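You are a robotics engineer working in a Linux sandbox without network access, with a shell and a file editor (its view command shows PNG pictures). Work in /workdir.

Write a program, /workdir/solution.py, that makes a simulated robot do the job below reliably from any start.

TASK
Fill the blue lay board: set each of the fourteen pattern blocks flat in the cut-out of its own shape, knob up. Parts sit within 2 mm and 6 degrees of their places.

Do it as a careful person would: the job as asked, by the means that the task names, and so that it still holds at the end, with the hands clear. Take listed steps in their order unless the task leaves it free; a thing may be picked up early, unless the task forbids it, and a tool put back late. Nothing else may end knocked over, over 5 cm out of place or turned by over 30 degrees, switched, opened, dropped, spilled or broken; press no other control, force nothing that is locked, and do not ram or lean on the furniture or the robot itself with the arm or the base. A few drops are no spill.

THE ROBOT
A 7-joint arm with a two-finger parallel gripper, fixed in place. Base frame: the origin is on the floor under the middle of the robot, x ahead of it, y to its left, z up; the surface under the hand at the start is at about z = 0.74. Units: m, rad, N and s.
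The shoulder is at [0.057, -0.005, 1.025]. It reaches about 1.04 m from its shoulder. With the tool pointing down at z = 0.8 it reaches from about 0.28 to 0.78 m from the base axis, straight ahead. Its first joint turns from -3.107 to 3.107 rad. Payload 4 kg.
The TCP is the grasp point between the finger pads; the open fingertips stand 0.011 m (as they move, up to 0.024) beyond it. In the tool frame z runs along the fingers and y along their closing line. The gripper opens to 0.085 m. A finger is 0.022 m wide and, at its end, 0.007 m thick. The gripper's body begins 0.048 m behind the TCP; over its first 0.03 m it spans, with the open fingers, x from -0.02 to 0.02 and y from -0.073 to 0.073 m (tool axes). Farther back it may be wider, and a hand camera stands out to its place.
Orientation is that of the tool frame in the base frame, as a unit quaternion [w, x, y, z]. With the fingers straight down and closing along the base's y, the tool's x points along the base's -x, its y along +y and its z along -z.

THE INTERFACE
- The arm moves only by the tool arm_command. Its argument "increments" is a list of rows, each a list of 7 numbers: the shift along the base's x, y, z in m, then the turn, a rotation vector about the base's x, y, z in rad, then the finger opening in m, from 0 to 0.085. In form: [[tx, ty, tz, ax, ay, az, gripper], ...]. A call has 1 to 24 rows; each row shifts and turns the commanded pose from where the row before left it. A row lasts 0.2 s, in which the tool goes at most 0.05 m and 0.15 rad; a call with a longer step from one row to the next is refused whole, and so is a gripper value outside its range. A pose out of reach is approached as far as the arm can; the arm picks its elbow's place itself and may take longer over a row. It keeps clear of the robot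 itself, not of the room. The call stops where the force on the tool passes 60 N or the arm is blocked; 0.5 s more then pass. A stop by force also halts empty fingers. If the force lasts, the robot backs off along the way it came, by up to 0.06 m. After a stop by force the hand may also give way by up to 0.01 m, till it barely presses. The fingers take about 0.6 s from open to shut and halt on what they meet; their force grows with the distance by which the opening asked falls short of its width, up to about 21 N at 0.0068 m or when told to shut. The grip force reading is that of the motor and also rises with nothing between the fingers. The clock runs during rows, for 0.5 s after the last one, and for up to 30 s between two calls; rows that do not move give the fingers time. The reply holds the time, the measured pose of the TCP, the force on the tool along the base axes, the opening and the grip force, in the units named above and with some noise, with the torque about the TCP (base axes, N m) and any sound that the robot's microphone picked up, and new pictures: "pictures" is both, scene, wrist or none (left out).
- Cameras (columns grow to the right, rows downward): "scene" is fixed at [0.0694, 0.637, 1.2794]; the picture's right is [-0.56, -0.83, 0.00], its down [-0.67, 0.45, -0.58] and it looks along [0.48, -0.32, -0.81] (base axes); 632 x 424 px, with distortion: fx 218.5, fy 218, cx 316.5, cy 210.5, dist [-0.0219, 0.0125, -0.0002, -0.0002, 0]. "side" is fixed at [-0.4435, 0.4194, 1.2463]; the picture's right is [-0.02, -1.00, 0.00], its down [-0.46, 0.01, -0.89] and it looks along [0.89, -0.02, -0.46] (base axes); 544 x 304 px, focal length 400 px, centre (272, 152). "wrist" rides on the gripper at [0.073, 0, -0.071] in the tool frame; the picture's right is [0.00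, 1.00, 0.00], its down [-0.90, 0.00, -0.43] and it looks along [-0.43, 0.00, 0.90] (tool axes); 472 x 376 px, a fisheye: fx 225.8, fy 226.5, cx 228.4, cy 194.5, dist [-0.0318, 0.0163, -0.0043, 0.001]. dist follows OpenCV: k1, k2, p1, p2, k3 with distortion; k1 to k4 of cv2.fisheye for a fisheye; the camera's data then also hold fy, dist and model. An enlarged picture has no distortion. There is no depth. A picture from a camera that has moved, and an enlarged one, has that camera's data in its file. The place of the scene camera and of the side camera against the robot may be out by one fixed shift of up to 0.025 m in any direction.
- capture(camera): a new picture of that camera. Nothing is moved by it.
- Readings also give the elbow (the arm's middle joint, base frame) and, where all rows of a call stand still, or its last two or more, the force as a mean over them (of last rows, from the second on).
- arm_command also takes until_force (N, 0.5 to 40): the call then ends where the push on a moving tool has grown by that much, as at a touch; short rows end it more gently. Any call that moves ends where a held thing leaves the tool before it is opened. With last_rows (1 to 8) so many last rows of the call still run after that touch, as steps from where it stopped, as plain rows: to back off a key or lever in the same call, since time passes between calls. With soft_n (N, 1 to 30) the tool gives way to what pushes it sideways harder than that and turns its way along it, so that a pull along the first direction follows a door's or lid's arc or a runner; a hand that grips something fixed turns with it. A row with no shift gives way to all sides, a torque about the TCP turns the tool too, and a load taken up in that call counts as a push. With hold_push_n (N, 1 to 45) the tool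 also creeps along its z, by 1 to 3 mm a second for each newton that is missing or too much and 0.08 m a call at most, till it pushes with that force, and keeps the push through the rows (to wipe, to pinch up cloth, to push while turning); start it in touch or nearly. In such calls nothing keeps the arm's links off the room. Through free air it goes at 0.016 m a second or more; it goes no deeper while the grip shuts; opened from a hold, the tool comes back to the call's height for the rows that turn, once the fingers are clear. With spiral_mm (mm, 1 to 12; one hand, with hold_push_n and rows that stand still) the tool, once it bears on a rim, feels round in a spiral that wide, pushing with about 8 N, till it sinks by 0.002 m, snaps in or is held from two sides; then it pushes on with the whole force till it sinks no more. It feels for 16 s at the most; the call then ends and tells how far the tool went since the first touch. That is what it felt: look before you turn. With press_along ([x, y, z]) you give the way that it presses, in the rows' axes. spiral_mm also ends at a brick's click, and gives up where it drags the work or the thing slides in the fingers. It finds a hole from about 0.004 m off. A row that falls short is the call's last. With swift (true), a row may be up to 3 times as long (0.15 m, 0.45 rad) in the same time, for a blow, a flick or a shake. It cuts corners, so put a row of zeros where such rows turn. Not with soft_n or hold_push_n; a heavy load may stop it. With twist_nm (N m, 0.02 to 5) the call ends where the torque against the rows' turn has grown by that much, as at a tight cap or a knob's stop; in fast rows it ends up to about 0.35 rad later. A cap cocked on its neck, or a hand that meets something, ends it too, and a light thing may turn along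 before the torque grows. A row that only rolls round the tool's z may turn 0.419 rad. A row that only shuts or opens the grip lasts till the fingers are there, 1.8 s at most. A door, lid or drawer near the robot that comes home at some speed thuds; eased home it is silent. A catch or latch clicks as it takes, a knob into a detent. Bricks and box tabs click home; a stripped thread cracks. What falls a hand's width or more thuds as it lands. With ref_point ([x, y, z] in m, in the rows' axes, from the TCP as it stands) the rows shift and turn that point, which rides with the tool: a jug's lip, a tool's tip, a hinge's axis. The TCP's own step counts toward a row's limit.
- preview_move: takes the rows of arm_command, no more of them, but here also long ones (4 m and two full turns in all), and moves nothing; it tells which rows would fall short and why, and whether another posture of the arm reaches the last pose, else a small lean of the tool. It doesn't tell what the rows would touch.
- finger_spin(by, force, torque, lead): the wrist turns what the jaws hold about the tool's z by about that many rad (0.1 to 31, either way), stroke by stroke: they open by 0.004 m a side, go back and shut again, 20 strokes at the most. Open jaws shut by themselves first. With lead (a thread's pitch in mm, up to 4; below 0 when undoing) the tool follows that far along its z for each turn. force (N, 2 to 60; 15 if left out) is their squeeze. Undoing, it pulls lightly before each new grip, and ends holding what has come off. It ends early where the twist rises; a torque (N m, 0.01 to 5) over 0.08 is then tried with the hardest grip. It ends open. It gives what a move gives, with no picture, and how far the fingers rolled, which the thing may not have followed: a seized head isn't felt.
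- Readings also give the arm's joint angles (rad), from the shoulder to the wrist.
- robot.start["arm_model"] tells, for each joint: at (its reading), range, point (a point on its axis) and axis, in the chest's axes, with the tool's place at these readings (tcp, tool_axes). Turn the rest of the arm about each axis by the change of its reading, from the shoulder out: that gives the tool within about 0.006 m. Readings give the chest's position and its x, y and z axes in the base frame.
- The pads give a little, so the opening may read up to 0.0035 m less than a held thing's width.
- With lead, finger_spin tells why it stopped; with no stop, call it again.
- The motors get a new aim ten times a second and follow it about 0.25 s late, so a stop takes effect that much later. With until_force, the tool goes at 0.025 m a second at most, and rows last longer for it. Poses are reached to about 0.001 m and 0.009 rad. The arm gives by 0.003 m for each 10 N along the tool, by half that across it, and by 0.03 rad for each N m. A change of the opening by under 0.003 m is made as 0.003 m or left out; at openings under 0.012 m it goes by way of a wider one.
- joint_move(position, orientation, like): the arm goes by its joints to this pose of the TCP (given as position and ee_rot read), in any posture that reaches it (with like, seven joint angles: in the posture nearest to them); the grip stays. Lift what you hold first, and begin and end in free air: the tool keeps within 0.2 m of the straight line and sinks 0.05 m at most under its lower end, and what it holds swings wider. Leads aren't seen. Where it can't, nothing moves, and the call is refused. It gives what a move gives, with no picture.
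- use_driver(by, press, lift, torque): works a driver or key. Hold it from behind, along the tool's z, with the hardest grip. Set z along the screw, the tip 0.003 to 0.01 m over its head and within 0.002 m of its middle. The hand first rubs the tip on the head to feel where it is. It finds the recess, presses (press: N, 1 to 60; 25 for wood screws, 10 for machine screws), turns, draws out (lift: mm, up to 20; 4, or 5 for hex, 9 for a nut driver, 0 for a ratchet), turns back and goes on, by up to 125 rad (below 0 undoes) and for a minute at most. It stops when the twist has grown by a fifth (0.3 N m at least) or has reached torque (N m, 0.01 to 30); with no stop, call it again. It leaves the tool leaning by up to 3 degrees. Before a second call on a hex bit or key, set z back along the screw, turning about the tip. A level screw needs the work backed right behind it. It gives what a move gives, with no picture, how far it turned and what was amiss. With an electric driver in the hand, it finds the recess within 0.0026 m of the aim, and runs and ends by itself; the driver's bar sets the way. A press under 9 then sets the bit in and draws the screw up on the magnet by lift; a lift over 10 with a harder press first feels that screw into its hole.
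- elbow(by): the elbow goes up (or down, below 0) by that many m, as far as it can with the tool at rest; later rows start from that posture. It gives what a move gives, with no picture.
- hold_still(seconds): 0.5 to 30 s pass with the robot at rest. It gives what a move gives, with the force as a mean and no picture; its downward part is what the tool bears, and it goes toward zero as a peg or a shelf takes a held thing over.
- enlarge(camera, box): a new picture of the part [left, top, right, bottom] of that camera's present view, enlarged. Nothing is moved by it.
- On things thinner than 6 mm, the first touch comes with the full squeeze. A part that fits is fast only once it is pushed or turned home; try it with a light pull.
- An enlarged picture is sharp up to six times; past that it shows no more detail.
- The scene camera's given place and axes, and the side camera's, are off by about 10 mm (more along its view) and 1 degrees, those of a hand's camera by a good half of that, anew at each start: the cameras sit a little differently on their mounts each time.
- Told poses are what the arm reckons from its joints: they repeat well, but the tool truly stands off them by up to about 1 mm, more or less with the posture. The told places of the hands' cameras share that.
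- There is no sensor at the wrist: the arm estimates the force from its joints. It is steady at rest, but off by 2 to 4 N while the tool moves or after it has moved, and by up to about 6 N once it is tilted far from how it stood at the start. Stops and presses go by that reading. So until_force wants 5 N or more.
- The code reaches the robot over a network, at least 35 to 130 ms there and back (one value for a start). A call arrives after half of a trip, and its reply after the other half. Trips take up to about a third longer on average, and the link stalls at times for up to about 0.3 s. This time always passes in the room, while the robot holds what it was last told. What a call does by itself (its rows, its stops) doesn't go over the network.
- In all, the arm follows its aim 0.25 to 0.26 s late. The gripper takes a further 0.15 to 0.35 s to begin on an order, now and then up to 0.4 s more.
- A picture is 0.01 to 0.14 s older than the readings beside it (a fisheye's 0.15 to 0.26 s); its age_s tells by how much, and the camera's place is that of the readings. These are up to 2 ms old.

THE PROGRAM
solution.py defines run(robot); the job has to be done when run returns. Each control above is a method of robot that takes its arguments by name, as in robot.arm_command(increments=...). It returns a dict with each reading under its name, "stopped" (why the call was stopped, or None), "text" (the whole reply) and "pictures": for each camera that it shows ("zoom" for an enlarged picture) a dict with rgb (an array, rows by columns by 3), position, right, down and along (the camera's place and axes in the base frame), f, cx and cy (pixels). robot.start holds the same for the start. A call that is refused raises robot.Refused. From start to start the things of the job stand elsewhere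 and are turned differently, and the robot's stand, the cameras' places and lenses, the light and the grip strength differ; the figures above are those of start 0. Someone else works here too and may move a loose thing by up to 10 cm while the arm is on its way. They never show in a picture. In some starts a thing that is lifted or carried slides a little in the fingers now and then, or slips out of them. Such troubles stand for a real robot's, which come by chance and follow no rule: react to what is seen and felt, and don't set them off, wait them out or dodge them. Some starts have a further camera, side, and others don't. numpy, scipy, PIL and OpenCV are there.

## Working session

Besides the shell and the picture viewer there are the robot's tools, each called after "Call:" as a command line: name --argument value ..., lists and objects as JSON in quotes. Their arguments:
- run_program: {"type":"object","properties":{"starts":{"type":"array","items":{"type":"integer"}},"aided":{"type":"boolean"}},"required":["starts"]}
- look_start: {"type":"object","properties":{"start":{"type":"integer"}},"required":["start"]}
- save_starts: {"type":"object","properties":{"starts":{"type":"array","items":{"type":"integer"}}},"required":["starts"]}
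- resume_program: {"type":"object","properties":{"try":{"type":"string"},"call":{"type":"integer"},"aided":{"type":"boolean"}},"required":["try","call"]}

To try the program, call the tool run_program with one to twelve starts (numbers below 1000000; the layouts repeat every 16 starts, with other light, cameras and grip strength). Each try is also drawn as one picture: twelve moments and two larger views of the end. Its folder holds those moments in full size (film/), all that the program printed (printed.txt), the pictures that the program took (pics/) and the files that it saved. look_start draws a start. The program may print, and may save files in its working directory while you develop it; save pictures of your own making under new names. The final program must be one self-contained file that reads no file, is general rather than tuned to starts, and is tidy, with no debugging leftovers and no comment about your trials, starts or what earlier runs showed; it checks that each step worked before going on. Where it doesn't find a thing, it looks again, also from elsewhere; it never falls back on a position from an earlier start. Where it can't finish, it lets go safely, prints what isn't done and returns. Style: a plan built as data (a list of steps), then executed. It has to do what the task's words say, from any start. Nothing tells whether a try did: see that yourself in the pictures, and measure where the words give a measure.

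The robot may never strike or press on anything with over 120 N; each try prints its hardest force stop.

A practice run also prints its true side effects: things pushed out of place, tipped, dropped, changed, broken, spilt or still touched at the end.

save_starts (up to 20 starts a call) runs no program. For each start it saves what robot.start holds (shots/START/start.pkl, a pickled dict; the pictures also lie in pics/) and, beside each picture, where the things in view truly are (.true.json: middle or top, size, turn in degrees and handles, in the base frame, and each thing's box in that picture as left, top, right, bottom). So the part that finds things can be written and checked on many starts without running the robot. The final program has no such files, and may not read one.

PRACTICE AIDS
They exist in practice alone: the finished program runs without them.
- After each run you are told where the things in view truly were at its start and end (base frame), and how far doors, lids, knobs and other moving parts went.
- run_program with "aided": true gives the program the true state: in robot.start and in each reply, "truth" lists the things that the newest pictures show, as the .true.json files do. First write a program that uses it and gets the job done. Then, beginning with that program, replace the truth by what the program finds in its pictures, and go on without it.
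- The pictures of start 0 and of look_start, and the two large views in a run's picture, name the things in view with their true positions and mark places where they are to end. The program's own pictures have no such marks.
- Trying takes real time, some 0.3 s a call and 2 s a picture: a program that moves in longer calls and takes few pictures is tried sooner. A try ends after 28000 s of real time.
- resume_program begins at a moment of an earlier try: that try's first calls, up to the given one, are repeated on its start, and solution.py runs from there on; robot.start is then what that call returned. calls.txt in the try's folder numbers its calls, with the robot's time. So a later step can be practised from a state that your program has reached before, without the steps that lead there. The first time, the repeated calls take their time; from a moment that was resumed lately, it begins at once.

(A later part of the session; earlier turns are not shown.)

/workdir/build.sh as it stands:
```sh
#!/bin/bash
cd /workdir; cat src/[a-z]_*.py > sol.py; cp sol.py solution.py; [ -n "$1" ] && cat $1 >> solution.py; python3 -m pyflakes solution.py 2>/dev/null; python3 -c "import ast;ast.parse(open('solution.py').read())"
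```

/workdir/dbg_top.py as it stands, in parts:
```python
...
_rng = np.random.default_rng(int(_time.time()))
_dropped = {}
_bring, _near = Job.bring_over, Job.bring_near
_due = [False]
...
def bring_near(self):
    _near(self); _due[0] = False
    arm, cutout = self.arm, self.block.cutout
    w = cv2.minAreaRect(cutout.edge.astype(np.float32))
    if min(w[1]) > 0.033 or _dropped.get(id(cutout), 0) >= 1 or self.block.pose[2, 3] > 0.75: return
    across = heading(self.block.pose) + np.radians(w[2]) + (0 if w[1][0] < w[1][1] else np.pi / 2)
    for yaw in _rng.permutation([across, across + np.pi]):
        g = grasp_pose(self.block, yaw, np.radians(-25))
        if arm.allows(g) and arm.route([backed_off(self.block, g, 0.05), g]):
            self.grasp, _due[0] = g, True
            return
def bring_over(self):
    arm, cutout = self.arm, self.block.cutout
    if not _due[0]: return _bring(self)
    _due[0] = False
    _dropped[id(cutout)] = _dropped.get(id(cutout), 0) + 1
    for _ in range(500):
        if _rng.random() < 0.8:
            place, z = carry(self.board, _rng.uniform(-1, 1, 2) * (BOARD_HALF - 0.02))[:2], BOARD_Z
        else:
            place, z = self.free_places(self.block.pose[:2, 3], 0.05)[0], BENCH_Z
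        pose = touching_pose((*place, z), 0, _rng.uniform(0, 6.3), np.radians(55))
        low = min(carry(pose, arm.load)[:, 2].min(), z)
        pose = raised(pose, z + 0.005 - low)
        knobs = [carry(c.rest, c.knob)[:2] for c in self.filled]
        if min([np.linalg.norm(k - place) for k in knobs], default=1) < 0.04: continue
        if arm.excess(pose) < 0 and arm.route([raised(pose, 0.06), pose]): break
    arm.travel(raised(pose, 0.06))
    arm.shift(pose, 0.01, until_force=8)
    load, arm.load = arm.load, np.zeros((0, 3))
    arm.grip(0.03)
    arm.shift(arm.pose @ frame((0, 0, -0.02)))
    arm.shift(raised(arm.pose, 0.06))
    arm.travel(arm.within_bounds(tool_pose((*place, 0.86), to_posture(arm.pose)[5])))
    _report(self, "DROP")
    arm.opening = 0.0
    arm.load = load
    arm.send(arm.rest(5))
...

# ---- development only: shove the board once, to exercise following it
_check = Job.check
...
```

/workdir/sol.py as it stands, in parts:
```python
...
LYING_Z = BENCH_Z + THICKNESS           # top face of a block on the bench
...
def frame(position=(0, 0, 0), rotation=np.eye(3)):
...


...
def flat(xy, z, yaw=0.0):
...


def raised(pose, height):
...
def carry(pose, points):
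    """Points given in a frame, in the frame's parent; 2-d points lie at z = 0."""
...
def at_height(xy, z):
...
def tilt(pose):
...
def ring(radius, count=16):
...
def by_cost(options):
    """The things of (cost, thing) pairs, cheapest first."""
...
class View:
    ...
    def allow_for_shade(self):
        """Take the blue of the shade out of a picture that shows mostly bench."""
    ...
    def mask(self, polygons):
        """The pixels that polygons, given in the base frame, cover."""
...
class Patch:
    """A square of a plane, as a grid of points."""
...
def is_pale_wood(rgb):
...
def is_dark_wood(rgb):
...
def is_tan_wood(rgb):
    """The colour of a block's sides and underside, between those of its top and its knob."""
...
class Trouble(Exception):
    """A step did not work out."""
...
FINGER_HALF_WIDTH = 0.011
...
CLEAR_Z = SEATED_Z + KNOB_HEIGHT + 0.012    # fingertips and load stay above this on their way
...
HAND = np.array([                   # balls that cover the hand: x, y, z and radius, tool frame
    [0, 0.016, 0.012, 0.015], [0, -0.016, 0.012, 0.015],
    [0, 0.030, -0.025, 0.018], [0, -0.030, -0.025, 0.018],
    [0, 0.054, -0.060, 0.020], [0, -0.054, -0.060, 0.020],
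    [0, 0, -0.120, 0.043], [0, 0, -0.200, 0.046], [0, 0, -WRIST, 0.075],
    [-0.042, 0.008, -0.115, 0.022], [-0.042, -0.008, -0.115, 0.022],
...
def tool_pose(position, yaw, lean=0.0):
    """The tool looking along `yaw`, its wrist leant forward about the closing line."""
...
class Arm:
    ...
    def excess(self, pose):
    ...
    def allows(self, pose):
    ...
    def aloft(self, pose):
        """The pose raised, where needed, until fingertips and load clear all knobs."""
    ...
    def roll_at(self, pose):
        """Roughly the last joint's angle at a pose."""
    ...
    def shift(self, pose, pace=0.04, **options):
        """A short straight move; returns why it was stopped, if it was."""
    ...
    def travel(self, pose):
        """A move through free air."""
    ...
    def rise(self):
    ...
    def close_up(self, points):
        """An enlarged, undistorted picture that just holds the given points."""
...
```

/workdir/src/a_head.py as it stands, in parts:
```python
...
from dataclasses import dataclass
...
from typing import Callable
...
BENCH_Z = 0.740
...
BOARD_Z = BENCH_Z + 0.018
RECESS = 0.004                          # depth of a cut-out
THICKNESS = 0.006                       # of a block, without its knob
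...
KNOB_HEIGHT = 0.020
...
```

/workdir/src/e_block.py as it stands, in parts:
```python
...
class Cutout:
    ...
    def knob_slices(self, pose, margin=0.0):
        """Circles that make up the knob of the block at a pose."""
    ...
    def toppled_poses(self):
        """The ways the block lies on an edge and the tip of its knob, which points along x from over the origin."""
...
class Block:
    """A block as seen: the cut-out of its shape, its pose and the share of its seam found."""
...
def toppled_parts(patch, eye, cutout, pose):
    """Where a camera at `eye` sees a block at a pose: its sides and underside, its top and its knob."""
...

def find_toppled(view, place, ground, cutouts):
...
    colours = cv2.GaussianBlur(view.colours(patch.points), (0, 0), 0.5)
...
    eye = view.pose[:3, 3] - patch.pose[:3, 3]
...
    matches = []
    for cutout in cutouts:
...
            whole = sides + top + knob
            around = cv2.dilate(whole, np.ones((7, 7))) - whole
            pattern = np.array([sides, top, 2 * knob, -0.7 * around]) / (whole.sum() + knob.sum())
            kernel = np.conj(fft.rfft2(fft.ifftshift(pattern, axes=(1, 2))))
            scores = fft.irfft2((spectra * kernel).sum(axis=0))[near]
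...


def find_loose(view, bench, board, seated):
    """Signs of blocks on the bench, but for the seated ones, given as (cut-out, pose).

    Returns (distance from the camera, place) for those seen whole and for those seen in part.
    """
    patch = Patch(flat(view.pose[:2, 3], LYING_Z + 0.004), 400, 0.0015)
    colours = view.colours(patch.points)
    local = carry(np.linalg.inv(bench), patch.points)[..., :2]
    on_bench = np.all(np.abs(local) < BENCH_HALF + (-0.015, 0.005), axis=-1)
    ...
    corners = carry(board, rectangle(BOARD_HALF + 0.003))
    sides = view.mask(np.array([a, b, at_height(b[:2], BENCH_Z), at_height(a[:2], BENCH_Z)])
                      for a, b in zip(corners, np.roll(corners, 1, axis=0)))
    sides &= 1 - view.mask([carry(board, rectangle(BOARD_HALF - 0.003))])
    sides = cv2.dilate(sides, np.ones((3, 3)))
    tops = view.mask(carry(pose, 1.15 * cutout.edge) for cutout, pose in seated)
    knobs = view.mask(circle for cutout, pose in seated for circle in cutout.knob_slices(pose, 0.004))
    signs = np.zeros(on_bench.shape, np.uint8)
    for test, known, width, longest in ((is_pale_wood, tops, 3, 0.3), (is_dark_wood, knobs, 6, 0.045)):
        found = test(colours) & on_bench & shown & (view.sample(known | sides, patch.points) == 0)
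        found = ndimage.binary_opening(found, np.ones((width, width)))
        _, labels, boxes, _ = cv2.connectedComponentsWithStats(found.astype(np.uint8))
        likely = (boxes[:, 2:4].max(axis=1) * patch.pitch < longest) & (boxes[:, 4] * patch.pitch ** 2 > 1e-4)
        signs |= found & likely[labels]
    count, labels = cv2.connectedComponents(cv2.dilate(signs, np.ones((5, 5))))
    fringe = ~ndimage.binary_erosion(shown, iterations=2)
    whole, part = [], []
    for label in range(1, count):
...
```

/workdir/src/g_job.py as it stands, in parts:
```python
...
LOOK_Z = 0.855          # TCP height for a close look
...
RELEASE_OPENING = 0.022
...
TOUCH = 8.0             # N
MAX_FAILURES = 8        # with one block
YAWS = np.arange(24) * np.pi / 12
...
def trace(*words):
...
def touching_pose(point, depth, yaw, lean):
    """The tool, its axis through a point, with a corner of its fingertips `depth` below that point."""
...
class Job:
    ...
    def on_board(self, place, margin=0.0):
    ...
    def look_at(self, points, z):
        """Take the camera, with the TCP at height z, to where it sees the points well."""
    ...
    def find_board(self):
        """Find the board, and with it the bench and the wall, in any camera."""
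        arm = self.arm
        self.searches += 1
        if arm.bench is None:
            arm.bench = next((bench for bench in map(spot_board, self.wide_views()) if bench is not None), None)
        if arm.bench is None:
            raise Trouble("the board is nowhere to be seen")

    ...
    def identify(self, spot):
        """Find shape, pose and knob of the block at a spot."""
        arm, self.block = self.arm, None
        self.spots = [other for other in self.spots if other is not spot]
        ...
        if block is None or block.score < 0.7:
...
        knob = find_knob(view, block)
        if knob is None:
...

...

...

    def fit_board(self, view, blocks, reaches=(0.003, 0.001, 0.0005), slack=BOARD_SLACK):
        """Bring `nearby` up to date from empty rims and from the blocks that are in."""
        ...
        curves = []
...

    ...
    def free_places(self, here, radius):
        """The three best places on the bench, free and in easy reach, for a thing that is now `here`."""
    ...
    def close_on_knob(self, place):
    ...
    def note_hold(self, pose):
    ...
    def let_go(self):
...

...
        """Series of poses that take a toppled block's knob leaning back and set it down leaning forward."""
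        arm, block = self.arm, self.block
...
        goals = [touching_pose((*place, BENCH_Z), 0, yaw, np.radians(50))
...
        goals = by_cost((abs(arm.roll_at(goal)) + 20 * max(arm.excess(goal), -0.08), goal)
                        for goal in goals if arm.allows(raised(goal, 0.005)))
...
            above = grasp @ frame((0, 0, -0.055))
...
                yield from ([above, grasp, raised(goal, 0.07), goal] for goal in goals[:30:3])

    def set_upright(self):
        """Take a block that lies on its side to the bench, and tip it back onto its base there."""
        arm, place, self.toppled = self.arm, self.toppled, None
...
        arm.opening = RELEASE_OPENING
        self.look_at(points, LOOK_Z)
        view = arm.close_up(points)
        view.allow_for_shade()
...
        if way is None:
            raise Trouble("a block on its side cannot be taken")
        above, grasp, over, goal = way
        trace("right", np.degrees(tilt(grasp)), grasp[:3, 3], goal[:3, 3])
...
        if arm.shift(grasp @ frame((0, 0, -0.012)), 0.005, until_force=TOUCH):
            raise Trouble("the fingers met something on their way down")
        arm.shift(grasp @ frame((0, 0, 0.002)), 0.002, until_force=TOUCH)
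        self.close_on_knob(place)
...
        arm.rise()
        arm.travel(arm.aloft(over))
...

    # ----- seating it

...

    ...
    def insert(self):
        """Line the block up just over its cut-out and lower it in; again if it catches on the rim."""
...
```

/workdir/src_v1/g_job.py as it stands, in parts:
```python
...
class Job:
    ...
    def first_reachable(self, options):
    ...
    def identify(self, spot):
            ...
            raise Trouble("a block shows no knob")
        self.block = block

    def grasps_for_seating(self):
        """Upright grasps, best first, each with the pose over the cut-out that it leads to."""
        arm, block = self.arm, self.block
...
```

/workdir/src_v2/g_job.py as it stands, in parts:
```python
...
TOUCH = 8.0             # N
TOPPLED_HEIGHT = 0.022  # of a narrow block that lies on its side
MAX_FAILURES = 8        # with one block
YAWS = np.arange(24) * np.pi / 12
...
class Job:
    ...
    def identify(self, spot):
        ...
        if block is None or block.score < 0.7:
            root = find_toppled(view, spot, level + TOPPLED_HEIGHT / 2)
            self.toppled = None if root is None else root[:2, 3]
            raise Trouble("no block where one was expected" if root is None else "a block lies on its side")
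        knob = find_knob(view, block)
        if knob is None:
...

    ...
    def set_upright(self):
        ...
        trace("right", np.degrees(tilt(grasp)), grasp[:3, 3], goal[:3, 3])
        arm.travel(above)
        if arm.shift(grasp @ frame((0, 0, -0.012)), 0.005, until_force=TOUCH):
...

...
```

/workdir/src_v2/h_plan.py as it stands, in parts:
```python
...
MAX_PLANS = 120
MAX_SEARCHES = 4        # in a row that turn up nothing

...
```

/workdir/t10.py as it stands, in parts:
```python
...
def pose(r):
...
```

```bash
cd /workdir && python3 - <<'E'
p='src/e_block.py'; s=open(p).read()
old=s[s.index('def find_toppled'):s.index('def find_loose')]
s=s.replace(old,'''def find_toppled(view, place, ground, cutouts):
    """The block of one of these shapes that lies on an edge and the tip of its knob, or None."""
    patch, grid = Patch(flat(place, ground), 192, 0.001), Patch(np.eye(4), 192, 0.001)
    colours = cv2.GaussianBlur(view.colours(patch.points), (0, 0), 0.5)
    woods = np.array([is_tan_wood(colours), is_pale_wood(colours), is_dark_wood(colours)])
    likeness = np.array([(1, 0.2, 0.7), (0.7, 1, 0.4), (0, 0, 1), (1, 0.4, 1)])    # to sides, top, knob, any
    spectra = fft.rfft2((likeness[..., None, None] * woods).max(axis=1).astype(np.float32))
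    eye = view.pose[:3, 3] - patch.pose[:3, 3]
    near = np.linalg.norm(grid.points, axis=-1) < 0.05
    matches = []
    for cutout in cutouts:
        for rest, yaw in product(cutout.toppled_poses(), np.arange(72) * np.pi / 36):
            sides, top, knob = toppled_parts(grid, eye, cutout, flat((0, 0), 0, yaw) @ rest)
            whole = sides + top + knob
            around = cv2.dilate(whole, np.ones((7, 7))) - whole
            pattern = np.array([sides, top, 2 * knob, -0.7 * around]) / (whole.sum() + knob.sum())
            kernel = np.conj(fft.rfft2(fft.ifftshift(pattern, axes=(1, 2))))
            scores = fft.irfft2((spectra * kernel).sum(axis=0))[near]
            matches.append(Block(cutout, flat(patch.points[near][scores.argmax()], ground, yaw) @ rest, scores.max()))
    best = max(matches, key=lambda block: block.score, default=None)
    trace("toppled?", *(() if best is None else (round(float(best.score), 2), best.pose[:3, 3] * 1e3, np.degrees(np.arccos(best.pose[2, 2])), np.degrees(np.arctan2(best.pose[1, 2], best.pose[0, 2])))))
    return best if best and best.score > 0.6 else None


''')
open(p,'w').write(s)
p='src/a_head.py'; s=open(p).read()
s=s.replace('from itertools import islice','from itertools import islice, product'); open(p,'w').write(s)

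p='src/g_job.py'; s=open(p).read()
s=s.replace('''TOPPLED_HEIGHT = 0.022  # of a narrow block that lies on its side
''','')
s=s.replace('''            root = find_toppled(view, spot, level + TOPPLED_HEIGHT / 2)
            self.toppled = None if root is None else root[:2, 3]
            raise Trouble("no block where one was expected" if root is None else "a block lies on its side")
''','''            block = self.toppled_block(view, spot)
            self.toppled = None if block is None else carry(block.pose, block.cutout.knob)[:2]
            raise Trouble("no block where one was expected" if block is None else "a block lies on its side")
''')
s=s.replace('''    def fit_board(self, view, blocks,''','''    def toppled_block(self, view, place):
        """A block that has been handled before and now lies on its side near a place, or None."""
        knobs = view.mask(circle for cutout in self.filled for circle in cutout.knob_slices(self.moved @ cutout.rest))
        view.rgb[knobs > 0] = 0
        ground = BOARD_Z - RECESS / 2 if self.on_board(place) else BENCH_Z
        return find_toppled(view, place, ground, [cutout for cutout in self.wanted if cutout.knob is not None])

    def fit_board(self, view, blocks,''')
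old=s[s.index('    def ways_to_right'):s.index('    # ----- seating it')]
s=s.replace(old,'''    def ways_to_right(self):
        """Series of poses that take a toppled block's knob leaning back and set it down leaning forward."""
        arm, block = self.arm, self.block
        tip = carry(block.pose, (*block.cutout.knob, KNOB_HEIGHT))
        facing = np.arctan2(-block.pose[1, 2], -block.pose[0, 2])
        ground = BOARD_Z - RECESS if self.on_board(tip) else BENCH_Z
        goals = [touching_pose((*place, BENCH_Z), 0, yaw, np.radians(50))
                 for place in self.free_places(tip[:2], 0.05) for yaw in YAWS]
        goals = by_cost((abs(arm.roll_at(goal)) + 20 * max(arm.excess(goal), -0.08), goal)
                        for goal in goals if arm.allows(raised(goal, 0.005)))
        for lean in np.radians([-15, -25, -32, 0]):
            back = tool_pose(tip, facing, lean)[:3, 0]
            free = ((tip - block.edge) @ back).min() - 0.003    # of the knob, beside the plate
            point = tip + (FINGER_HALF_WIDTH - free) * back
            grasp = touching_pose(point, point[2] - ground, facing, lean)
            above = grasp @ frame((0, 0, -0.055))
            if free > 0.007 and arm.allows(raised(grasp, 0.005)) and arm.allows(above):
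                yield from ([above, grasp, raised(goal, 0.07), goal] for goal in goals[:30:3])

    def set_upright(self):
        """Take a block that lies on its side to the bench, and tip it back onto its base there."""
        arm, place, self.toppled = self.arm, self.toppled, None
        points = at_height(place + ring(0.06), BOARD_Z + THICKNESS)
        arm.opening = RELEASE_OPENING
        self.look_at(points, LOOK_Z)
        view = arm.close_up(points)
        view.allow_for_shade()
        self.block = self.toppled_block(view, place)
        way = self.block and arm.first_reachable(self.ways_to_right())
        if way is None:
            raise Trouble("a block on its side cannot be taken")
        above, grasp, over, goal = way
        trace("right", np.degrees(tilt(grasp)), grasp[:3, 3], goal[:3, 3])
        arm.travel(arm.aloft(above))
        if arm.shift(grasp @ frame((0, 0, -0.012)), 0.005, until_force=TOUCH):
            raise Trouble("the fingers met something on their way down")
        arm.shift(grasp @ frame((0, 0, 0.002)), 0.002, until_force=TOUCH)
        self.close_on_knob(place)
        self.note_hold(self.block.pose)
        arm.rise()
        arm.travel(arm.aloft(over))
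        arm.shift(goal, 0.004, until_force=TOUCH)
        self.let_go()
        self.litter.append(goal[:2, 3])
        self.block, self.spots, self.searches = None, [goal[:2, 3]] + self.spots, 0

''')
open(p,'w').write(s)
E
grep -n "searches" src/*.py; sed -n '/def set_upright/,/seating it/p' src_v2/g_job.py | tail -8; grep -n -A8 "RIGHTED" runs/013_start10/out.txt | cut -c1-130 | head -30
```

```text
src/g_job.py:63:        self.searches = 0           # since the last block was found
src/g_job.py:114:        self.searches += 1
src/g_job.py:133:        facing = heading(arm.bench) + np.pi / 2 + 0.2 * (self.searches - 1)
src/g_job.py:180:        arm.mount, arm.tint, self.searches = mount, np.median([view.tint for view in views], axis=0), 0
src/g_job.py:202:        self.searches += 1
src/g_job.py:207:        for along in side * np.linspace(0.42, -0.42, 4 + min(self.searches, 4)):
src/g_job.py:245:        self.block, block.cutout.knob, self.searches = block, knob, 0
src/g_job.py:465:        self.block, self.spots, self.searches = None, [goal[:2, 3]] + self.spots, 0
src/g_job.py:544:        self.searches += 1
src/h_plan.py:17:    may_search = job.searches < MAX_SEARCHES
src/h_plan.py:34:    if not job.inspected and job.searches < MAX_SEARCHES + 2:
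        arm.load = at_height(rectangle((0.025, 0.05)), FINGERTIP + 0.008)
        arm.rise()
        arm.travel(arm.aloft(over))
        arm.shift(goal, 0.004, until_force=TOUCH)
        self.let_go()
        self.litter.append(goal[:2, 3])

    # ----- seating it
22:130 RIGHTED [('skirt block', [0.388, 0.316, 0.753], 0), ('cuff block', [0.505, 0.386, 0.753], 0), ('cuff block', [0.569, 0.29, 
23-134 identify [0.5367, -0.0929] 6 0.23 [0.5418, -0.14, 0.8085] 35.7
24-134 toppled? 0.35 [ 0.59 -0.14] -1.4835298641951804
25-134 TROUBLE identify Trouble('no block where one was expected')
26-138 identify [0.5288, -0.2993] 3 0.88 [0.5301, -0.2973, 0.7458] 0.0
27-144 pre-grasp 0.97 [-0.28 -0.55  0.42]
28-147 grip 0.0129
29-158 DROP [('collar block', [0.393, -0.026, 0.77], 101)]
30-159 TROUBLE bring_over Trouble('a block slipped out of the fingers')
--
39:208 RIGHTED [('bodice block', [0.427, -0.284, 0.753], 0), ('collar block', [0.508, -0.301, 0.753], 0)]
40-212 identify [0.4968, -0.4212] 7 1.0 [0.4968, -0.4219, 0.7459] 0.0
41-217 pre-grasp 0.0 [0. 0. 0.]
42-217 TROUBLE pick Trouble('a block was moved')
43-221 follow [-0. -0.] 5.960464477539063e-08
44-241 spots 15 [[0.506, -0.302], [0.425, -0.281], [0.394, 0.316], [0.446, -0.415], [0.506, 0.384], [0.565, 0.289], [0.35, 0.513],
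45-245 identify [0.5062, -0.3022] 3 0.99 [0.5074, -0.2999, 0.7457] 0.0
46-249 pre-grasp 0.99 [-0.97 -0.85  0.2 ]
47-252 grip 0.0129
--
133:490 RIGHTED [('cuff block', [0.422, -0.248, 0.753], 0)]
134-494 identify [0.3492, 0.5128] 5 1.0 [0.3481, 0.5127, 0.7464] 0.0
135-498 pre-grasp 1.0 [-0.42  0.25  0.42]
136-501 grip 0.0129
137-505   board 413 444 [21.93  3.29  0.  ] [-0.35 -0.17 35.72]
138-505   held 0.99 [ 0.46 -0.25 36.87] [-0.08 -0.1   0.17] misfit 0.62 knob [ 0.5  -0.99 27.32] tilt 0.2
139-507   board 352 393 [21.79  2.78  0.64] [-0.97 -0.04 35.22]
140-507   held 1.0 [0.06 0.24 6.29] [-0.05 -0.05 -0.24] misfit 0.37 knob [ 0.49 -1.04 27.26] tilt 0.2
141-508 lowered None
--
```

```bash
cd /workdir && python3 - <<'E'
p='src/g_job.py'; s=open(p).read()
s=s.replace('''    def ways_to_right(self):''','''    def ways_to_right(self, block):''')
s=s.replace('''        arm, block = self.arm, self.block
        tip = carry(''','''        arm = self.arm
        tip = carry(''')
s=s.replace('above = grasp @ frame((0, 0, -0.055))','above = grasp @ frame((0, 0, -0.06))')
s=s.replace('''        self.block = self.toppled_block(view, place)
        way = self.block and arm.first_reachable(self.ways_to_right())
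''','''        block = self.toppled_block(view, place)
        way = block and arm.first_reachable(self.ways_to_right(block))
''')
s=s.replace('arm.travel(arm.aloft(above))','arm.travel(above)')
s=s.replace('''        self.close_on_knob(place)
        self.note_hold(self.block.pose)
''','''        self.block = block
        self.close_on_knob(place)
        self.note_hold(block.pose)
''')
s=s.replace('''        self.block, self.spots, self.searches = None, [goal[:2, 3]] + self.spots, 0
''','''        self.spots.insert(0, goal[:2, 3])
        block.cutout.failures += 1
''')
open(p,'w').write(s)
p='src/h_plan.py'; s=open(p).read()
s=s.replace('MAX_SEARCHES = 4 ','MAX_SEARCHES = 6 '); open(p,'w').write(s)
p='src/g_job.py'; s=open(p).read()
s=s.replace('MAX_FAILURES = 8        # with one block','MAX_FAILURES = 10       # with one block'); open(p,'w').write(s)

# fault injection: wider blocks too
s=open('dbg_top.py').read()
s=s[:s.index('# ---- development only: shove the board')]
s=s.replace('min(w[1]) > 0.033 or','min(w[1]) > WIDTH or (min(w[1]) < 0.031 and _rng.random() < SKIP) or').replace('np.radians(-25)','np.radians(-32)').replace('np.radians(55)','np.radians(64)').replace('_rng.random() < 0.8','_rng.random() < 0.5')
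s=s.replace('_dropped = {}','_dropped = {}\nWIDTH, SKIP = 0.05, 0.5')
open('dbg_top2.py','w').write(s)
E
./build.sh dbg_top2.py
cat > sv3.py <<'E'
"""Do surveys with tan wood added give other spots?"""
import sys,os,glob,re
os.environ['OMP_NUM_THREADS']='1'
import rec, sol_old as S, numpy as np
fl=S.find_loose; pale=S.is_pale_wood
def find_loose(view,*a):
    r=fl(view,*a)
    S.is_pale_wood=lambda c: pale(c)|S.is_tan_wood(c)
    try: n=fl(view,*a)
    finally: S.is_pale_wood=pale
    A=[p for _,p in r[0]+r[1]]; B=[p for _,p in n[0]+n[1]]
    new=[np.round(p,3).tolist() for p in B if min([np.linalg.norm(p-q) for q in A],default=1)>0.02]
    lost=[np.round(p,3).tolist() for p in A if min([np.linalg.norm(p-q) for q in B],default=1)>0.02]
    if new or lost: print(RUN[0],'new',new,'lost',lost,file=sys.stderr)
    return r
S.find_loose=find_loose
RUN=[None]
def one(run):
    RUN[0]=run; return rec.one(run)
if __name__=='__main__':
    from multiprocessing import Pool
    with Pool(2) as p: p.map(one,sorted(os.path.basename(f)[:-4] for f in glob.glob('/tmp/cases/*.pkl')),1)
E
time python3 sv3.py
```

```text
027_start1058 new [[0.629, -0.183]] lost []
027_start3066 new [[0.313, 0.144]] lost []
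027_start3118 new [[0.582, 0.055]] lost []

real	4m58.468s
user	7m49.098s
sys	0m37.120s
```

```bash
cd /workdir && python3 - <<'E'
p='src/e_block.py'; s=open(p).read()
s=s.replace('''    for test, known, width, longest in ((is_pale_wood, tops, 3, 0.3), (is_dark_wood, knobs, 6, 0.045)):
        found = test(colours) & on_bench''','''    for wood, known, width, longest in ((is_pale_wood(colours) | is_tan_wood(colours), tops, 3, 0.3),
                                        (is_dark_wood(colours), knobs, 6, 0.045)):
        found = wood & on_bench''')
open(p,'w').write(s)
E
./build.sh dbg_top2.py; tail -45 solution.py | head -20
```

```text
    trace(word, [(t["name"], t["centre"], t["tilt"]) for t in r.get("truth", []) if "block" in t["name"] and np.linalg.norm(np.array(t["centre"][:2]) - self.arm.pose[:2, 3]) < 0.12 and (t["tilt"] > 1 or abs(t["centre"][2] - 0.767) > 0.001)])
def bring_near(self):
    _near(self); _due[0] = False
    arm, cutout = self.arm, self.block.cutout
    w = cv2.minAreaRect(cutout.edge.astype(np.float32))
    if min(w[1]) > WIDTH or (min(w[1]) < 0.031 and _rng.random() < SKIP) or _dropped.get(id(cutout), 0) >= 1 or self.block.pose[2, 3] > 0.75: return
    across = heading(self.block.pose) + np.radians(w[2]) + (0 if w[1][0] < w[1][1] else np.pi / 2)
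    for yaw in _rng.permutation([across, across + np.pi]):
        g = grasp_pose(self.block, yaw, np.radians(-32))
        if arm.allows(g) and arm.route([backed_off(self.block, g, 0.05), g]):
            self.grasp, _due[0] = g, True
            return
def bring_over(self):
    arm, cutout = self.arm, self.block.cutout
    if not _due[0]: return _bring(self)
    _due[0] = False
    _dropped[id(cutout)] = _dropped.get(id(cutout), 0) + 1
    for _ in range(500):
        if _rng.random() < 0.5:
            place, z = carry(self.board, _rng.uniform(-1, 1, 2) * (BOARD_HALF - 0.02))[:2], BOARD_Z
```

Call:
run_program --starts '[10,3]' --aided true

```text
start 10: the program ran to its end; ended at 519 s after 506 calls; force stops 0; side effects: none; picture: runs/031_start10/film.png
truly, at the start (base frame, m): skirt block middle [0.575, -0.182, 0.753], turned -73.0 degrees; skirt block middle [0.388, 0.316, 0.753], turned 88.0 degrees; bodice block middle [0.427, -0.284, 0.753], turned -116.0 degrees; bodice block middle [0.325, 0.413, 0.753], turned 167.0 degrees; bodice block middle [0.652, 0.13, 0.753], turned -21.0 degrees; bodice block middle [0.336, -0.423, 0.753], turned -106.0 degrees; sleeve block middle [0.345, 0.515, 0.753], turned 38.0 degrees; sleeve block middle [0.636, -0.311, 0.753], turned 164.0 degrees; yoke block middle [0.305, 0.184, 0.753], turned -70.0 degrees; collar block middle [0.531, -0.298, 0.753], turned -71.0 degrees; facing block middle [0.556, 0.552, 0.753], turned -64.0 degrees; pocket block middle [0.495, -0.423, 0.753], turned -73.0 degrees; cuff block middle [0.462, -0.187, 0.753], turned 49.0 degrees; cuff block middle [0.569, 0.29, 0.753], turned 41.0 degrees; lay board middle [0.475, 0.052, 0.749], turned -90.0 degrees
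truly, at the end (base frame, m): skirt block middle [0.435, 0.171, 0.767], turned -90.0 degrees; skirt block middle [0.434, 0.106, 0.767], turned 90.0 degrees; bodice block middle [0.541, 0.18, 0.767], turned -90.0 degrees; bodice block middle [0.541, 0.121, 0.767], turned -90.0 degrees; bodice block middle [0.542, 0.061, 0.767], turned -90.0 degrees; bodice block middle [0.541, 0.004, 0.767], turned -90.0 degrees; sleeve block middle [0.52, -0.066, 0.767], turned -90.0 degrees; sleeve block middle [0.466, 0.031, 0.767], turned -89.0 degrees; yoke block middle [0.567, -0.067, 0.767], turned -90.0 degrees; collar block middle [0.418, 0.031, 0.767], turned -90.0 degrees; facing block middle [0.464, -0.035, 0.767], turned -90.0 degrees; pocket block middle [0.465, -0.084, 0.767], turned -90.0 degrees; cuff block middle [0.42, -0.047, 0.767], turned -90.0 degrees; cuff block middle [0.384, 0.042, 0.767], turned -90.0 degrees; lay board middle [0.475, 0.052, 0.749], turned -90.0 degrees
pick: a block was moved
identify: no block where one was expected
All 14 blocks lie in their cut-outs.

start 3: the program ran to its end; ended at 533 s after 475 calls; force stops 0; side effects: none; picture: runs/031_start3/film.png
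truly, at the start (base frame, m): skirt block middle [0.621, -0.288, 0.753], turned 131.0 degrees; skirt block middle [0.347, 0.218, 0.753], turned 70.0 degrees; bodice block middle [0.5, -0.57, 0.753], turned 21.0 degrees; bodice block middle [0.611, 0.353, 0.753], turned -114.0 degrees; bodice block middle [0.661, -0.054, 0.753], turned -57.0 degrees; bodice block middle [0.46, -0.312, 0.753], turned 104.0 degrees; sleeve block middle [0.445, 0.326, 0.753], turned -158.0 degrees; sleeve block middle [0.424, -0.437, 0.753], turned 87.0 degrees; yoke block middle [0.452, 0.218, 0.753], turned -92.0 degrees; collar block middle [0.629, -0.415, 0.753], turned 148.0 degrees; facing block middle [0.555, 0.249, 0.753], turned -159.0 degrees; pocket block middle [0.537, -0.399, 0.753], turned 32.0 degrees; cuff block middle [0.311, -0.264, 0.753], turned -132.0 degrees; cuff block middle [0.326, 0.403, 0.753], turned -48.0 degrees; lay board middle [0.475, -0.048, 0.749], turned -90.0 degrees
truly, at the end (base frame, m): skirt block middle [0.434, 0.071, 0.767], turned -90.0 degrees; skirt block middle [0.434, 0.006, 0.767], turned 90.0 degrees; bodice block middle [0.54, 0.08, 0.767], turned -90.0 degrees; bodice block middle [0.542, 0.02, 0.767], turned -90.0 degrees; bodice block middle [0.542, -0.039, 0.767], turned -90.0 degrees; bodice block middle [0.542, -0.097, 0.767], turned -90.0 degrees; sleeve block middle [0.52, -0.166, 0.767], turned -90.0 degrees; sleeve block middle [0.466, -0.068, 0.767], turned -90.0 degrees; yoke block middle [0.567, -0.167, 0.767], turned -90.0 degrees; collar block middle [0.419, -0.068, 0.767], turned -90.0 degrees; facing block middle [0.464, -0.135, 0.767], turned -91.0 degrees; pocket block middle [0.465, -0.184, 0.767], turned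 -90.0 degrees; cuff block middle [0.383, -0.058, 0.767], turned -90.0 degrees; cuff block middle [0.419, -0.149, 0.767], turned -90.0 degrees; lay board middle [0.475, -0.048, 0.749], turned -90.0 degrees
All 14 blocks lie in their cut-outs.
```

```bash
cd /workdir && grep -c DROP runs/031_*/out.txt; python3 - <<'E'
from sol import *
for lean in (-15,-20,-25,-28,-30,-32,50,55,60,64):
    for name,z in (('bench',BENCH_Z+0.005),('lying grasp',LYING_Z+0.0025),('board',BOARD_Z+0.001)):
        p=touching_pose((0.5,0,z),0,0,np.radians(lean))
        low=(carry(p,HAND[4:,:3])[:,2]-HAND[4:,3]).min()
        print(lean,name,round(low,3),low>CLEAR_Z-0.005,end=' | ')
    print()
E
```

```text
runs/031_start10/out.txt:0
runs/031_start3/out.txt:0
-15 bench 0.809 True | -15 lying grasp 0.812 True | -15 board 0.823 True | 
-20 bench 0.801 True | -20 lying grasp 0.805 True | -20 board 0.815 True | 
-25 bench 0.791 True | -25 lying grasp 0.795 True | -25 board 0.805 True | 
-28 bench 0.785 False | -28 lying grasp 0.788 True | -28 board 0.799 True | 
-30 bench 0.78 False | -30 lying grasp 0.784 False | -30 board 0.794 True | 
-32 bench 0.776 False | -32 lying grasp 0.78 False | -32 board 0.79 True | 
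50 bench 0.787 True | 50 lying grasp 0.791 True | 50 board 0.801 True | 
55 bench 0.777 False | 55 lying grasp 0.781 False | 55 board 0.791 True | 
60 bench 0.766 False | 60 lying grasp 0.769 False | 60 board 0.78 False | 
64 bench 0.756 False | 64 lying grasp 0.76 False | 64 board 0.77 False | 
```

```bash
cd /workdir && python3 - <<'E'
s=open('dbg_top2.py').read()
s=s.replace('np.radians(-32)','np.radians(-25)').replace('np.radians(64)','np.radians(76)')
s=s.replace('''        knobs = [carry(c.rest''','''        pose = raised(pose, max(0, 0.785 - (carry(pose, HAND[4:, :3])[:, 2] - HAND[4:, 3]).min()))
        knobs = [carry(c.rest''')
s=s.replace("arm.shift(arm.pose @ frame((0, 0, -0.02)))\n","")
s=s.replace("        arm.shift(raised(arm.pose, 0.06))","    arm.shift(raised(arm.pose, 0.06))")
open('dbg_top2.py','w').write(s)
E
./build.sh dbg_top2.py; sed -n '/^def bring_over/,$p' dbg_top2.py
```

```text
def bring_over(self):
    arm, cutout = self.arm, self.block.cutout
    if not _due[0]: return _bring(self)
    _due[0] = False
    _dropped[id(cutout)] = _dropped.get(id(cutout), 0) + 1
    for _ in range(500):
        if _rng.random() < 0.5:
            place, z = carry(self.board, _rng.uniform(-1, 1, 2) * (BOARD_HALF - 0.02))[:2], BOARD_Z
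        else:
            place, z = self.free_places(self.block.pose[:2, 3], 0.05)[0], BENCH_Z
        pose = touching_pose((*place, z), 0, _rng.uniform(0, 6.3), np.radians(76))
        low = min(carry(pose, arm.load)[:, 2].min(), z)
        pose = raised(pose, z + 0.005 - low)
        pose = raised(pose, max(0, 0.785 - (carry(pose, HAND[4:, :3])[:, 2] - HAND[4:, 3]).min()))
        knobs = [carry(c.rest, c.knob)[:2] for c in self.filled]
        if min([np.linalg.norm(k - place) for k in knobs], default=1) < 0.04: continue
        if arm.excess(pose) < 0 and arm.route([raised(pose, 0.06), pose]): break
    arm.travel(raised(pose, 0.06))
    arm.shift(pose, 0.01, until_force=8)
    load, arm.load = arm.load, np.zeros((0, 3))
    arm.grip(0.03)
    arm.shift(raised(arm.pose, 0.06))
    arm.travel(arm.within_bounds(tool_pose((*place, 0.86), to_posture(arm.pose)[5])))
    _report(self, "DROP")
    arm.opening = 0.0
    arm.load = load
    arm.send(arm.rest(5))
Job.bring_over, Job.bring_near = bring_over, bring_near
_up = Job.set_upright
def set_upright(self):
    _up(self); self.look_at(at_height(self.litter[-1] + ring(0.05), LYING_Z), LOOK_Z); _report(self, "RIGHTED")
Job.set_upright = set_upright
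```

Call:
run_program --starts '[3]' --aided true

```text
start 3: the program ran to its end; ended at 1601 s after 1244 calls; force stops 0; side effects: none; picture: runs/032_start3/film.png
truly, at the start (base frame, m): skirt block middle [0.621, -0.288, 0.753], turned 131.0 degrees; skirt block middle [0.347, 0.218, 0.753], turned 70.0 degrees; bodice block middle [0.5, -0.57, 0.753], turned 21.0 degrees; bodice block middle [0.611, 0.353, 0.753], turned -114.0 degrees; bodice block middle [0.661, -0.054, 0.753], turned -57.0 degrees; bodice block middle [0.46, -0.312, 0.753], turned 104.0 degrees; sleeve block middle [0.445, 0.326, 0.753], turned -158.0 degrees; sleeve block middle [0.424, -0.437, 0.753], turned 87.0 degrees; yoke block middle [0.452, 0.218, 0.753], turned -92.0 degrees; collar block middle [0.629, -0.415, 0.753], turned 148.0 degrees; facing block middle [0.555, 0.249, 0.753], turned -159.0 degrees; pocket block middle [0.537, -0.399, 0.753], turned 32.0 degrees; cuff block middle [0.311, -0.264, 0.753], turned -132.0 degrees; cuff block middle [0.326, 0.403, 0.753], turned -48.0 degrees; lay board middle [0.475, -0.048, 0.749], turned -90.0 degrees
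truly, at the end (base frame, m): skirt block middle [0.434, 0.071, 0.767], turned -90.0 degrees; skirt block middle [0.433, 0.007, 0.767], turned 90.0 degrees; bodice block middle [0.542, 0.08, 0.767], turned -90.0 degrees; bodice block middle [0.541, 0.021, 0.767], turned -90.0 degrees; bodice block middle [0.542, -0.039, 0.767], turned -90.0 degrees; bodice block middle [0.542, -0.097, 0.767], turned -90.0 degrees; sleeve block middle [0.466, -0.069, 0.767], turned -90.0 degrees; sleeve block middle [0.435, 0.187, 0.752], turned 50.0 degrees; yoke block middle [0.567, -0.167, 0.767], turned -90.0 degrees; collar block middle [0.419, -0.069, 0.767], turned -90.0 degrees; facing block middle [0.464, -0.135, 0.767], turned -90.0 degrees; pocket block middle [0.465, -0.183, 0.767], turned -90.0 degrees; cuff block middle [0.383, -0.058, 0.767], turned -90.0 degrees; cuff block middle [0.42, -0.147, 0.767], turned -90.0 degrees; lay board middle [0.475, -0.048, 0.749], turned -90.0 degrees
pick: the fingers did not close on a knob
bring_over: a block slipped out of the fingers
identify: no block where one was expected
bring_over: a block slipped out of the fingers
bring_over: a block slipped out of the fingers
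identify: no block where one was expected
pick: the fingers met something on their way down
pick: the fingers met something on their way down
identify: no block where one was expected
identify: a block lies on its side
pick: the fingers met something on their way down
pick: the fingers met something on their way down
pick: the fingers met something on their way down
pick: the fingers met something on their way down
pick: the fingers met something on their way down
identify: no block where one was expected
pick: the fingers met something on their way down
bring_over: a block slipped out of the fingers
identify: no block where one was expected
identify: no block where one was expected
identify: no block where one was expected
identify: no block where one was expected
identify: no block where one was expected
identify: no block where one was expected
identify: no block where one was expected
identify: no block where one was expected
identify: no block where one was expected
identify: no block where one was expected
Not done: no block lies flat in the cut-outs at [[0.516, -0.167]].
```

```bash
cd /workdir && grep -v "  board\|  held\|judge\|lowered\|overview\|follow" runs/032_start3/out.txt | cut -c1-170
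```

```text
 35 mount [ 4.93 -0.96  1.46] [-10.28  -0.54   3.88] 0.035997521657031614
 35 bench [0.4735, -0.048] -1.5707963267948968 [0.4705, -0.0525] -1.5707963267948968
 55 spots 14 [[0.462, -0.307], [0.443, 0.33], [0.428, -0.438], [0.45, 0.217], [0.553, 0.251], [0.602, 0.352], [0.533, -0.393], [0.353, 0.216], [0.315, -0.262], [0.328, 0.
 59 identify [0.4617, -0.3071] 11 1.0 [0.4618, -0.3076, 0.746] 0.0
 65 pre-grasp 1.0 [-0.34 -0.13  0.16]
 68 grip 0.0
 68 TROUBLE pick Trouble('the fingers did not close on a knob')
 94 spots 15 [[0.45, 0.219], [0.428, -0.437], [0.509, -0.257], [0.444, 0.331], [0.534, -0.398], [0.552, 0.248], [0.353, 0.217], [0.328, 0.405], [0.602, 0.354], [0.316, -0
 98 identify [0.4499, 0.2194] 13 0.98 [0.4494, 0.2182, 0.7463] 0.0
102 pre-grasp 1.0 [-0.02  0.29  0.17]
105 grip 0.0127
120 identify [0.4278, -0.4368] 5 1.0 [0.4267, -0.4366, 0.746] 0.0
126 pre-grasp 1.0 [-0.36 -0.15  0.65]
129 grip 0.0127
139 DROP []
140 TROUBLE bring_over Trouble('a block slipped out of the fingers')
165 spots 13 [[0.498, 0.087], [0.443, 0.331], [0.509, -0.258], [0.552, 0.252], [0.602, 0.353], [0.533, -0.393], [0.362, 0.216], [0.315, -0.262], [0.327, 0.404], [0.498, -
169 identify [0.4977, 0.0866] 0 0.0 [0.474, 0.122, 0.8158] 36.1
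169 toppled? 0.04 [485.41  70.93 773.37] 121.57778082991251 -29.99999999999998
169 TROUBLE identify Trouble('no block where one was expected')
173 identify [0.4428, 0.3309] 5 1.0 [0.4427, 0.33, 0.7462] 0.0
177 pre-grasp 1.0 [-0.02  0.11  0.06]
180 grip 0.0127
197 identify [0.5088, -0.2579] 11 1.0 [0.5098, -0.2576, 0.746] 0.0
202 pre-grasp 1.0 [ 0.51 -0.48  0.26]
205 grip 0.0127
215 DROP [('bodice block', [0.424, -0.291, 0.753], 0)]
216 TROUBLE bring_over Trouble('a block slipped out of the fingers')
241 spots 12 [[0.535, -0.398], [0.42, -0.289], [0.365, 0.214], [0.552, 0.247], [0.327, 0.405], [0.602, 0.354], [0.316, -0.261], [0.451, -0.292], [0.499, -0.572], [0.627, 
245 identify [0.5346, -0.3978] 9 0.99 [0.5355, -0.3966, 0.7462] 0.0
251 pre-grasp 0.99 [-0.02 -0.53  0.19]
254 grip 0.0127
265 DROP [('pocket block', [0.371, -0.445, 0.752], 124)]
266 TROUBLE bring_over Trouble('a block slipped out of the fingers')
291 spots 13 [[0.374, -0.192], [0.421, -0.29], [0.364, 0.214], [0.552, 0.247], [0.365, -0.453], [0.327, 0.405], [0.602, 0.354], [0.316, -0.261], [0.479, -0.408], [0.499, 
295 identify [0.3736, -0.1919] 2 0.3 [0.3416, -0.2298, 0.7782] 32.9
295 toppled? 0.06 [ 405.42 -235.97  774.72] 123.16103284157855 165.00000000000003
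295 TROUBLE identify Trouble('no block where one was expected')
299 identify [0.4206, -0.2895] 11 1.0 [0.4191, -0.2903, 0.7458] 0.0
303 pre-grasp 1.0 [-0.22  0.33  0.23]
306 grip 0.0127
323 identify [0.3643, 0.2139] 1 0.78 [0.3504, 0.2175, 0.7457] 1.0
327 pre-grasp 0.77 [ 0.16 -0.32  0.84]
329 TROUBLE pick Trouble('the fingers met something on their way down')
354 spots 10 [[0.364, 0.214], [0.552, 0.247], [0.365, -0.453], [0.327, 0.405], [0.602, 0.354], [0.317, -0.261], [0.498, -0.572], [0.626, -0.415], [0.62, -0.284], [0.654, 
358 identify [0.3645, 0.2138] 1 0.78 [0.3506, 0.2173, 0.7457] 1.0
362 pre-grasp 0.76 [0.05 0.87 0.72]
364 TROUBLE pick Trouble('the fingers met something on their way down')
389 spots 11 [[0.539, 0.001], [0.553, 0.251], [0.602, 0.353], [0.365, -0.45], [0.363, 0.215], [0.328, 0.403], [0.315, -0.263], [0.499, -0.573], [0.62, -0.284], [0.626, -0
393 identify [0.5393, 0.0012] 3 0.01 [0.5456, -0.044, 0.7982] 27.3
393 toppled? 0.05 [546.08  48.2  771.51] 103.00437308207403 180.0
393 TROUBLE identify Trouble('no block where one was expected')
397 identify [0.5526, 0.2512] 7 0.89 [0.5555, 0.2503, 0.7459] 0.0
401 pre-grasp 0.98 [0.29 0.66 0.22]
404 grip 0.0127
423 identify [0.6023, 0.3527] 8 1.0 [0.6046, 0.3532, 0.7459] 0.0
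427 pre-grasp 1.0 [-0.56 -0.21  0.25]
430 grip 0.0127
447 identify [0.3645, -0.4497] 2 0.1 [0.3672, -0.4541, 0.7478] 35.2
447 toppled? 0.89 [ 368.49 -451.53  754.4 ] 121.95750575254614 74.99999999999999
447 TROUBLE identify Trouble('a block lies on its side')
451 toppled? 0.9 [ 367.53 -450.83  753.1 ] 129.48301339176044 80.0
452 right 15.000000000000018 [ 0.37 -0.42  0.77] [ 0.38 -0.41  0.76]
457 grip 0.0127
468 RIGHTED [('pocket block', [0.373, -0.394, 0.753], 0), ('cuff block', [0.311, -0.264, 0.753], 0)]
472 identify [0.3761, -0.4105] 9 1.0 [0.3729, -0.3954, 0.7462] 0.0
476 pre-grasp 0.99 [0.18 0.22 0.51]
479 grip 0.0127
494 identify [0.3628, 0.2147] 1 0.78 [0.3506, 0.2175, 0.746] 0.9
498 pre-grasp 0.67 [-0.92  0.49 -0.23]
500 TROUBLE pick Trouble('the fingers met something on their way down')
525 spots 7 [[0.365, 0.214], [0.327, 0.405], [0.317, -0.261], [0.499, -0.572], [0.626, -0.415], [0.621, -0.283], [0.654, -0.051]]
529 identify [0.3646, 0.214] 1 0.8 [0.3507, 0.2162, 0.7454] 1.2
533 pre-grasp 0.78 [0.04 0.9  1.34]
535 TROUBLE pick Trouble('the fingers met something on their way down')
560 spots 7 [[0.365, 0.214], [0.326, 0.405], [0.316, -0.261], [0.499, -0.572], [0.626, -0.415], [0.621, -0.283], [0.654, -0.051]]
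564 identify [0.365, 0.2139] 1 0.79 [0.3507, 0.2171, 0.7458] 1.0
568 pre-grasp 0.75 [0.05 0.43 0.82]
570 TROUBLE pick Trouble('the fingers met something on their way down')
595 spots 7 [[0.363, 0.215], [0.328, 0.404], [0.315, -0.262], [0.499, -0.573], [0.62, -0.284], [0.626, -0.416], [0.654, -0.052]]
599 identify [0.3627, 0.215] 1 0.78 [0.3506, 0.2179, 0.7449] 0.7
603 pre-grasp 0.67 [-0.79  0.61  0.38]
605 TROUBLE pick Trouble('the fingers met something on their way down')
630 spots 7 [[0.363, 0.215], [0.315, -0.263], [0.328, 0.403], [0.498, -0.573], [0.621, -0.284], [0.625, -0.416], [0.653, -0.052]]
634 identify [0.3629, 0.2155] 1 0.77 [0.3503, 0.2179, 0.745] 0.5
638 pre-grasp 0.66 [-1.47  0.24  0.16]
640 TROUBLE pick Trouble('the fingers met something on their way down')
665 spots 8 [[0.373, -0.101], [0.364, 0.215], [0.327, 0.405], [0.316, -0.261], [0.499, -0.573], [0.621, -0.284], [0.626, -0.416], [0.654, -0.051]]
669 identify [0.3731, -0.1007] 3 0.0 [0.4212, -0.092, 0.7987] 36.5
669 toppled? 0.05 [421.08 -75.2  794.74] 129.07116583732588 -29.99999999999998
669 TROUBLE identify Trouble('no block where one was expected')
673 identify [0.3641, 0.2147] 1 0.77 [0.3504, 0.2176, 0.7453] 0.2
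677 pre-grasp 0.81 [0.6  0.5  0.74]
679 TROUBLE pick Trouble('the fingers met something on their way down')
704 spots 7 [[0.363, 0.215], [0.328, 0.403], [0.315, -0.263], [0.499, -0.573], [0.62, -0.284], [0.626, -0.416], [0.653, -0.052]]
708 identify [0.3629, 0.2149] 1 0.77 [0.3502, 0.2175, 0.7451] 0.6
712 pre-grasp 0.68 [-0.66  1.21  0.11]
715 grip 0.0127
730 identify [0.3277, 0.4029] 4 0.91 [0.3236, 0.4043, 0.7455] 0.0
734 pre-grasp 0.99 [-0.17 -0.45  0.16]
737 grip 0.0127
754 identify [0.3149, -0.2628] 2 0.93 [0.3116, -0.2616, 0.7457] 0.0
758 pre-grasp 0.98 [-0.47 -0.22  0.02]
761 grip 0.0127
776 identify [0.4985, -0.5733] 6 1.0 [0.4994, -0.5752, 0.746] 0.0
777 fetch 10.00101715697796 [0.5026, -0.5793, 0.774] [0.4166, -0.5022, 0.774]
780 pre-grasp 1.0 [-0.43  0.36 -0.04]
783 grip 0.0127
793 identify [0.4137, -0.4989] 6 1.0 [0.4136, -0.4995, 0.746] 0.0
797 pre-grasp 1.0 [ 0.08  0.06 -0.08]
800 grip 0.0127
816 identify [0.6201, -0.2845] 0 1.0 [0.6237, -0.2835, 0.7462] 0.1
817 fetch 9.90220798177434 [0.6341, -0.2728, 0.7742] [0.5451, -0.3087, 0.774]
821 pre-grasp 1.0 [-0.02 -1.16  0.58]
824 grip 0.0127
835 identify [0.533, -0.3184] 0 1.0 [0.5333, -0.3183, 0.7463] 0.1
839 pre-grasp 1.0 [-1.58 -0.72  0.27]
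842 grip 0.0127
859 identify [0.6258, -0.4159] 3 0.96 [0.6288, -0.4144, 0.7452] 0.0
860 fetch 9.990390278505284 [0.6232, -0.4168, 0.7733] [0.5278, -0.3802, 0.774]
863 pre-grasp 1.0 [ 0.47 -0.31  0.52]
866 grip 0.0127
876 identify [0.5338, -0.3783] 3 0.98 [0.535, -0.3772, 0.7463] 0.0
880 pre-grasp 0.99 [-0.79  0.58 -0.44]
883 grip 0.0127
898 identify [0.6534, -0.0523] 10 1.0 [0.6564, -0.0524, 0.7464] 0.0
899 fetch 15.034807599929929 [0.6483, -0.0601, 0.7749] [0.5229, -0.2914, 0.7745]
902 pre-grasp 1.0 [-0.02 -1.1   0.33]
905 grip 0.0127
916 identify [0.5335, -0.2881] 10 1.0 [0.5328, -0.2883, 0.7463] 0.1
921 pre-grasp 1.0 [ 0.42 -0.47  0.36]
924 grip 0.0127
934 DROP [('bodice block', [0.521, -0.288, 0.753], 0)]
935 TROUBLE bring_over Trouble('a block slipped out of the fingers')
960 spots 2 [[0.517, -0.285], [0.437, 0.193]]
964 identify [0.5172, -0.2846] 10 1.0 [0.5178, -0.2841, 0.746] 0.0
968 pre-grasp 1.0 [-0.   -0.22  0.73]
971 grip 0.0127
986 identify [0.4366, 0.1926] 12 0.0 [0.4431, 0.1911, 0.7458] 36.1
986 toppled?
986 TROUBLE identify Trouble('no block where one was expected')
1010 spots 1 [[0.436, 0.188]]
1014 identify [0.4364, 0.1883] 12 0.0 [0.4445, 0.1908, 0.7441] 36.1
1014 toppled?
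1014 TROUBLE identify Trouble('no block where one was expected')
1042 spots 2 [[0.375, -0.189], [0.437, 0.186]]
1046 identify [0.3753, -0.1892] 12 0.01 [0.4091, -0.1557, 0.7709] 36.2
1046 toppled?
1046 TROUBLE identify Trouble('no block where one was expected')
1050 identify [0.4374, 0.1857] 12 0.0 [0.4454, 0.1405, 0.8093] 24.1
1050 toppled?
1050 TROUBLE identify Trouble('no block where one was expected')
1082 spots 1 [[0.437, 0.192]]
1086 identify [0.4374, 0.1919] 12 0.0 [0.4488, 0.1532, 0.8192] 36.1
1086 toppled?
1086 TROUBLE identify Trouble('no block where one was expected')
1122 spots 1 [[0.438, 0.19]]
1126 identify [0.4376, 0.1897] 12 0.0 [0.4455, 0.1445, 0.8093] 24.1
1126 toppled?
1126 TROUBLE identify Trouble('no block where one was expected')
1162 spots 2 [[0.374, -0.191], [0.438, 0.19]]
1166 identify [0.3738, -0.1907] 12 0.01 [0.4073, -0.1548, 0.7631] 37.8
1166 toppled?
1166 TROUBLE identify Trouble('no block where one was expected')
1170 identify [0.4377, 0.1897] 12 0.0 [0.4503, 0.1509, 0.8166] 36.1
1170 toppled?
1170 TROUBLE identify Trouble('no block where one was expected')
1206 spots 2 [[0.375, -0.193], [0.437, 0.19]]
1210 identify [0.375, -0.193] 12 0.02 [0.4059, -0.1546, 0.7726] 46.4
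1210 toppled?
1210 TROUBLE identify Trouble('no block where one was expected')
1214 identify [0.4374, 0.19] 12 0.0 [0.4408, 0.1482, 0.8172] 36.1
1214 toppled?
1214 TROUBLE identify Trouble('no block where one was expected')
1244 real s 1471 cpu 499
```

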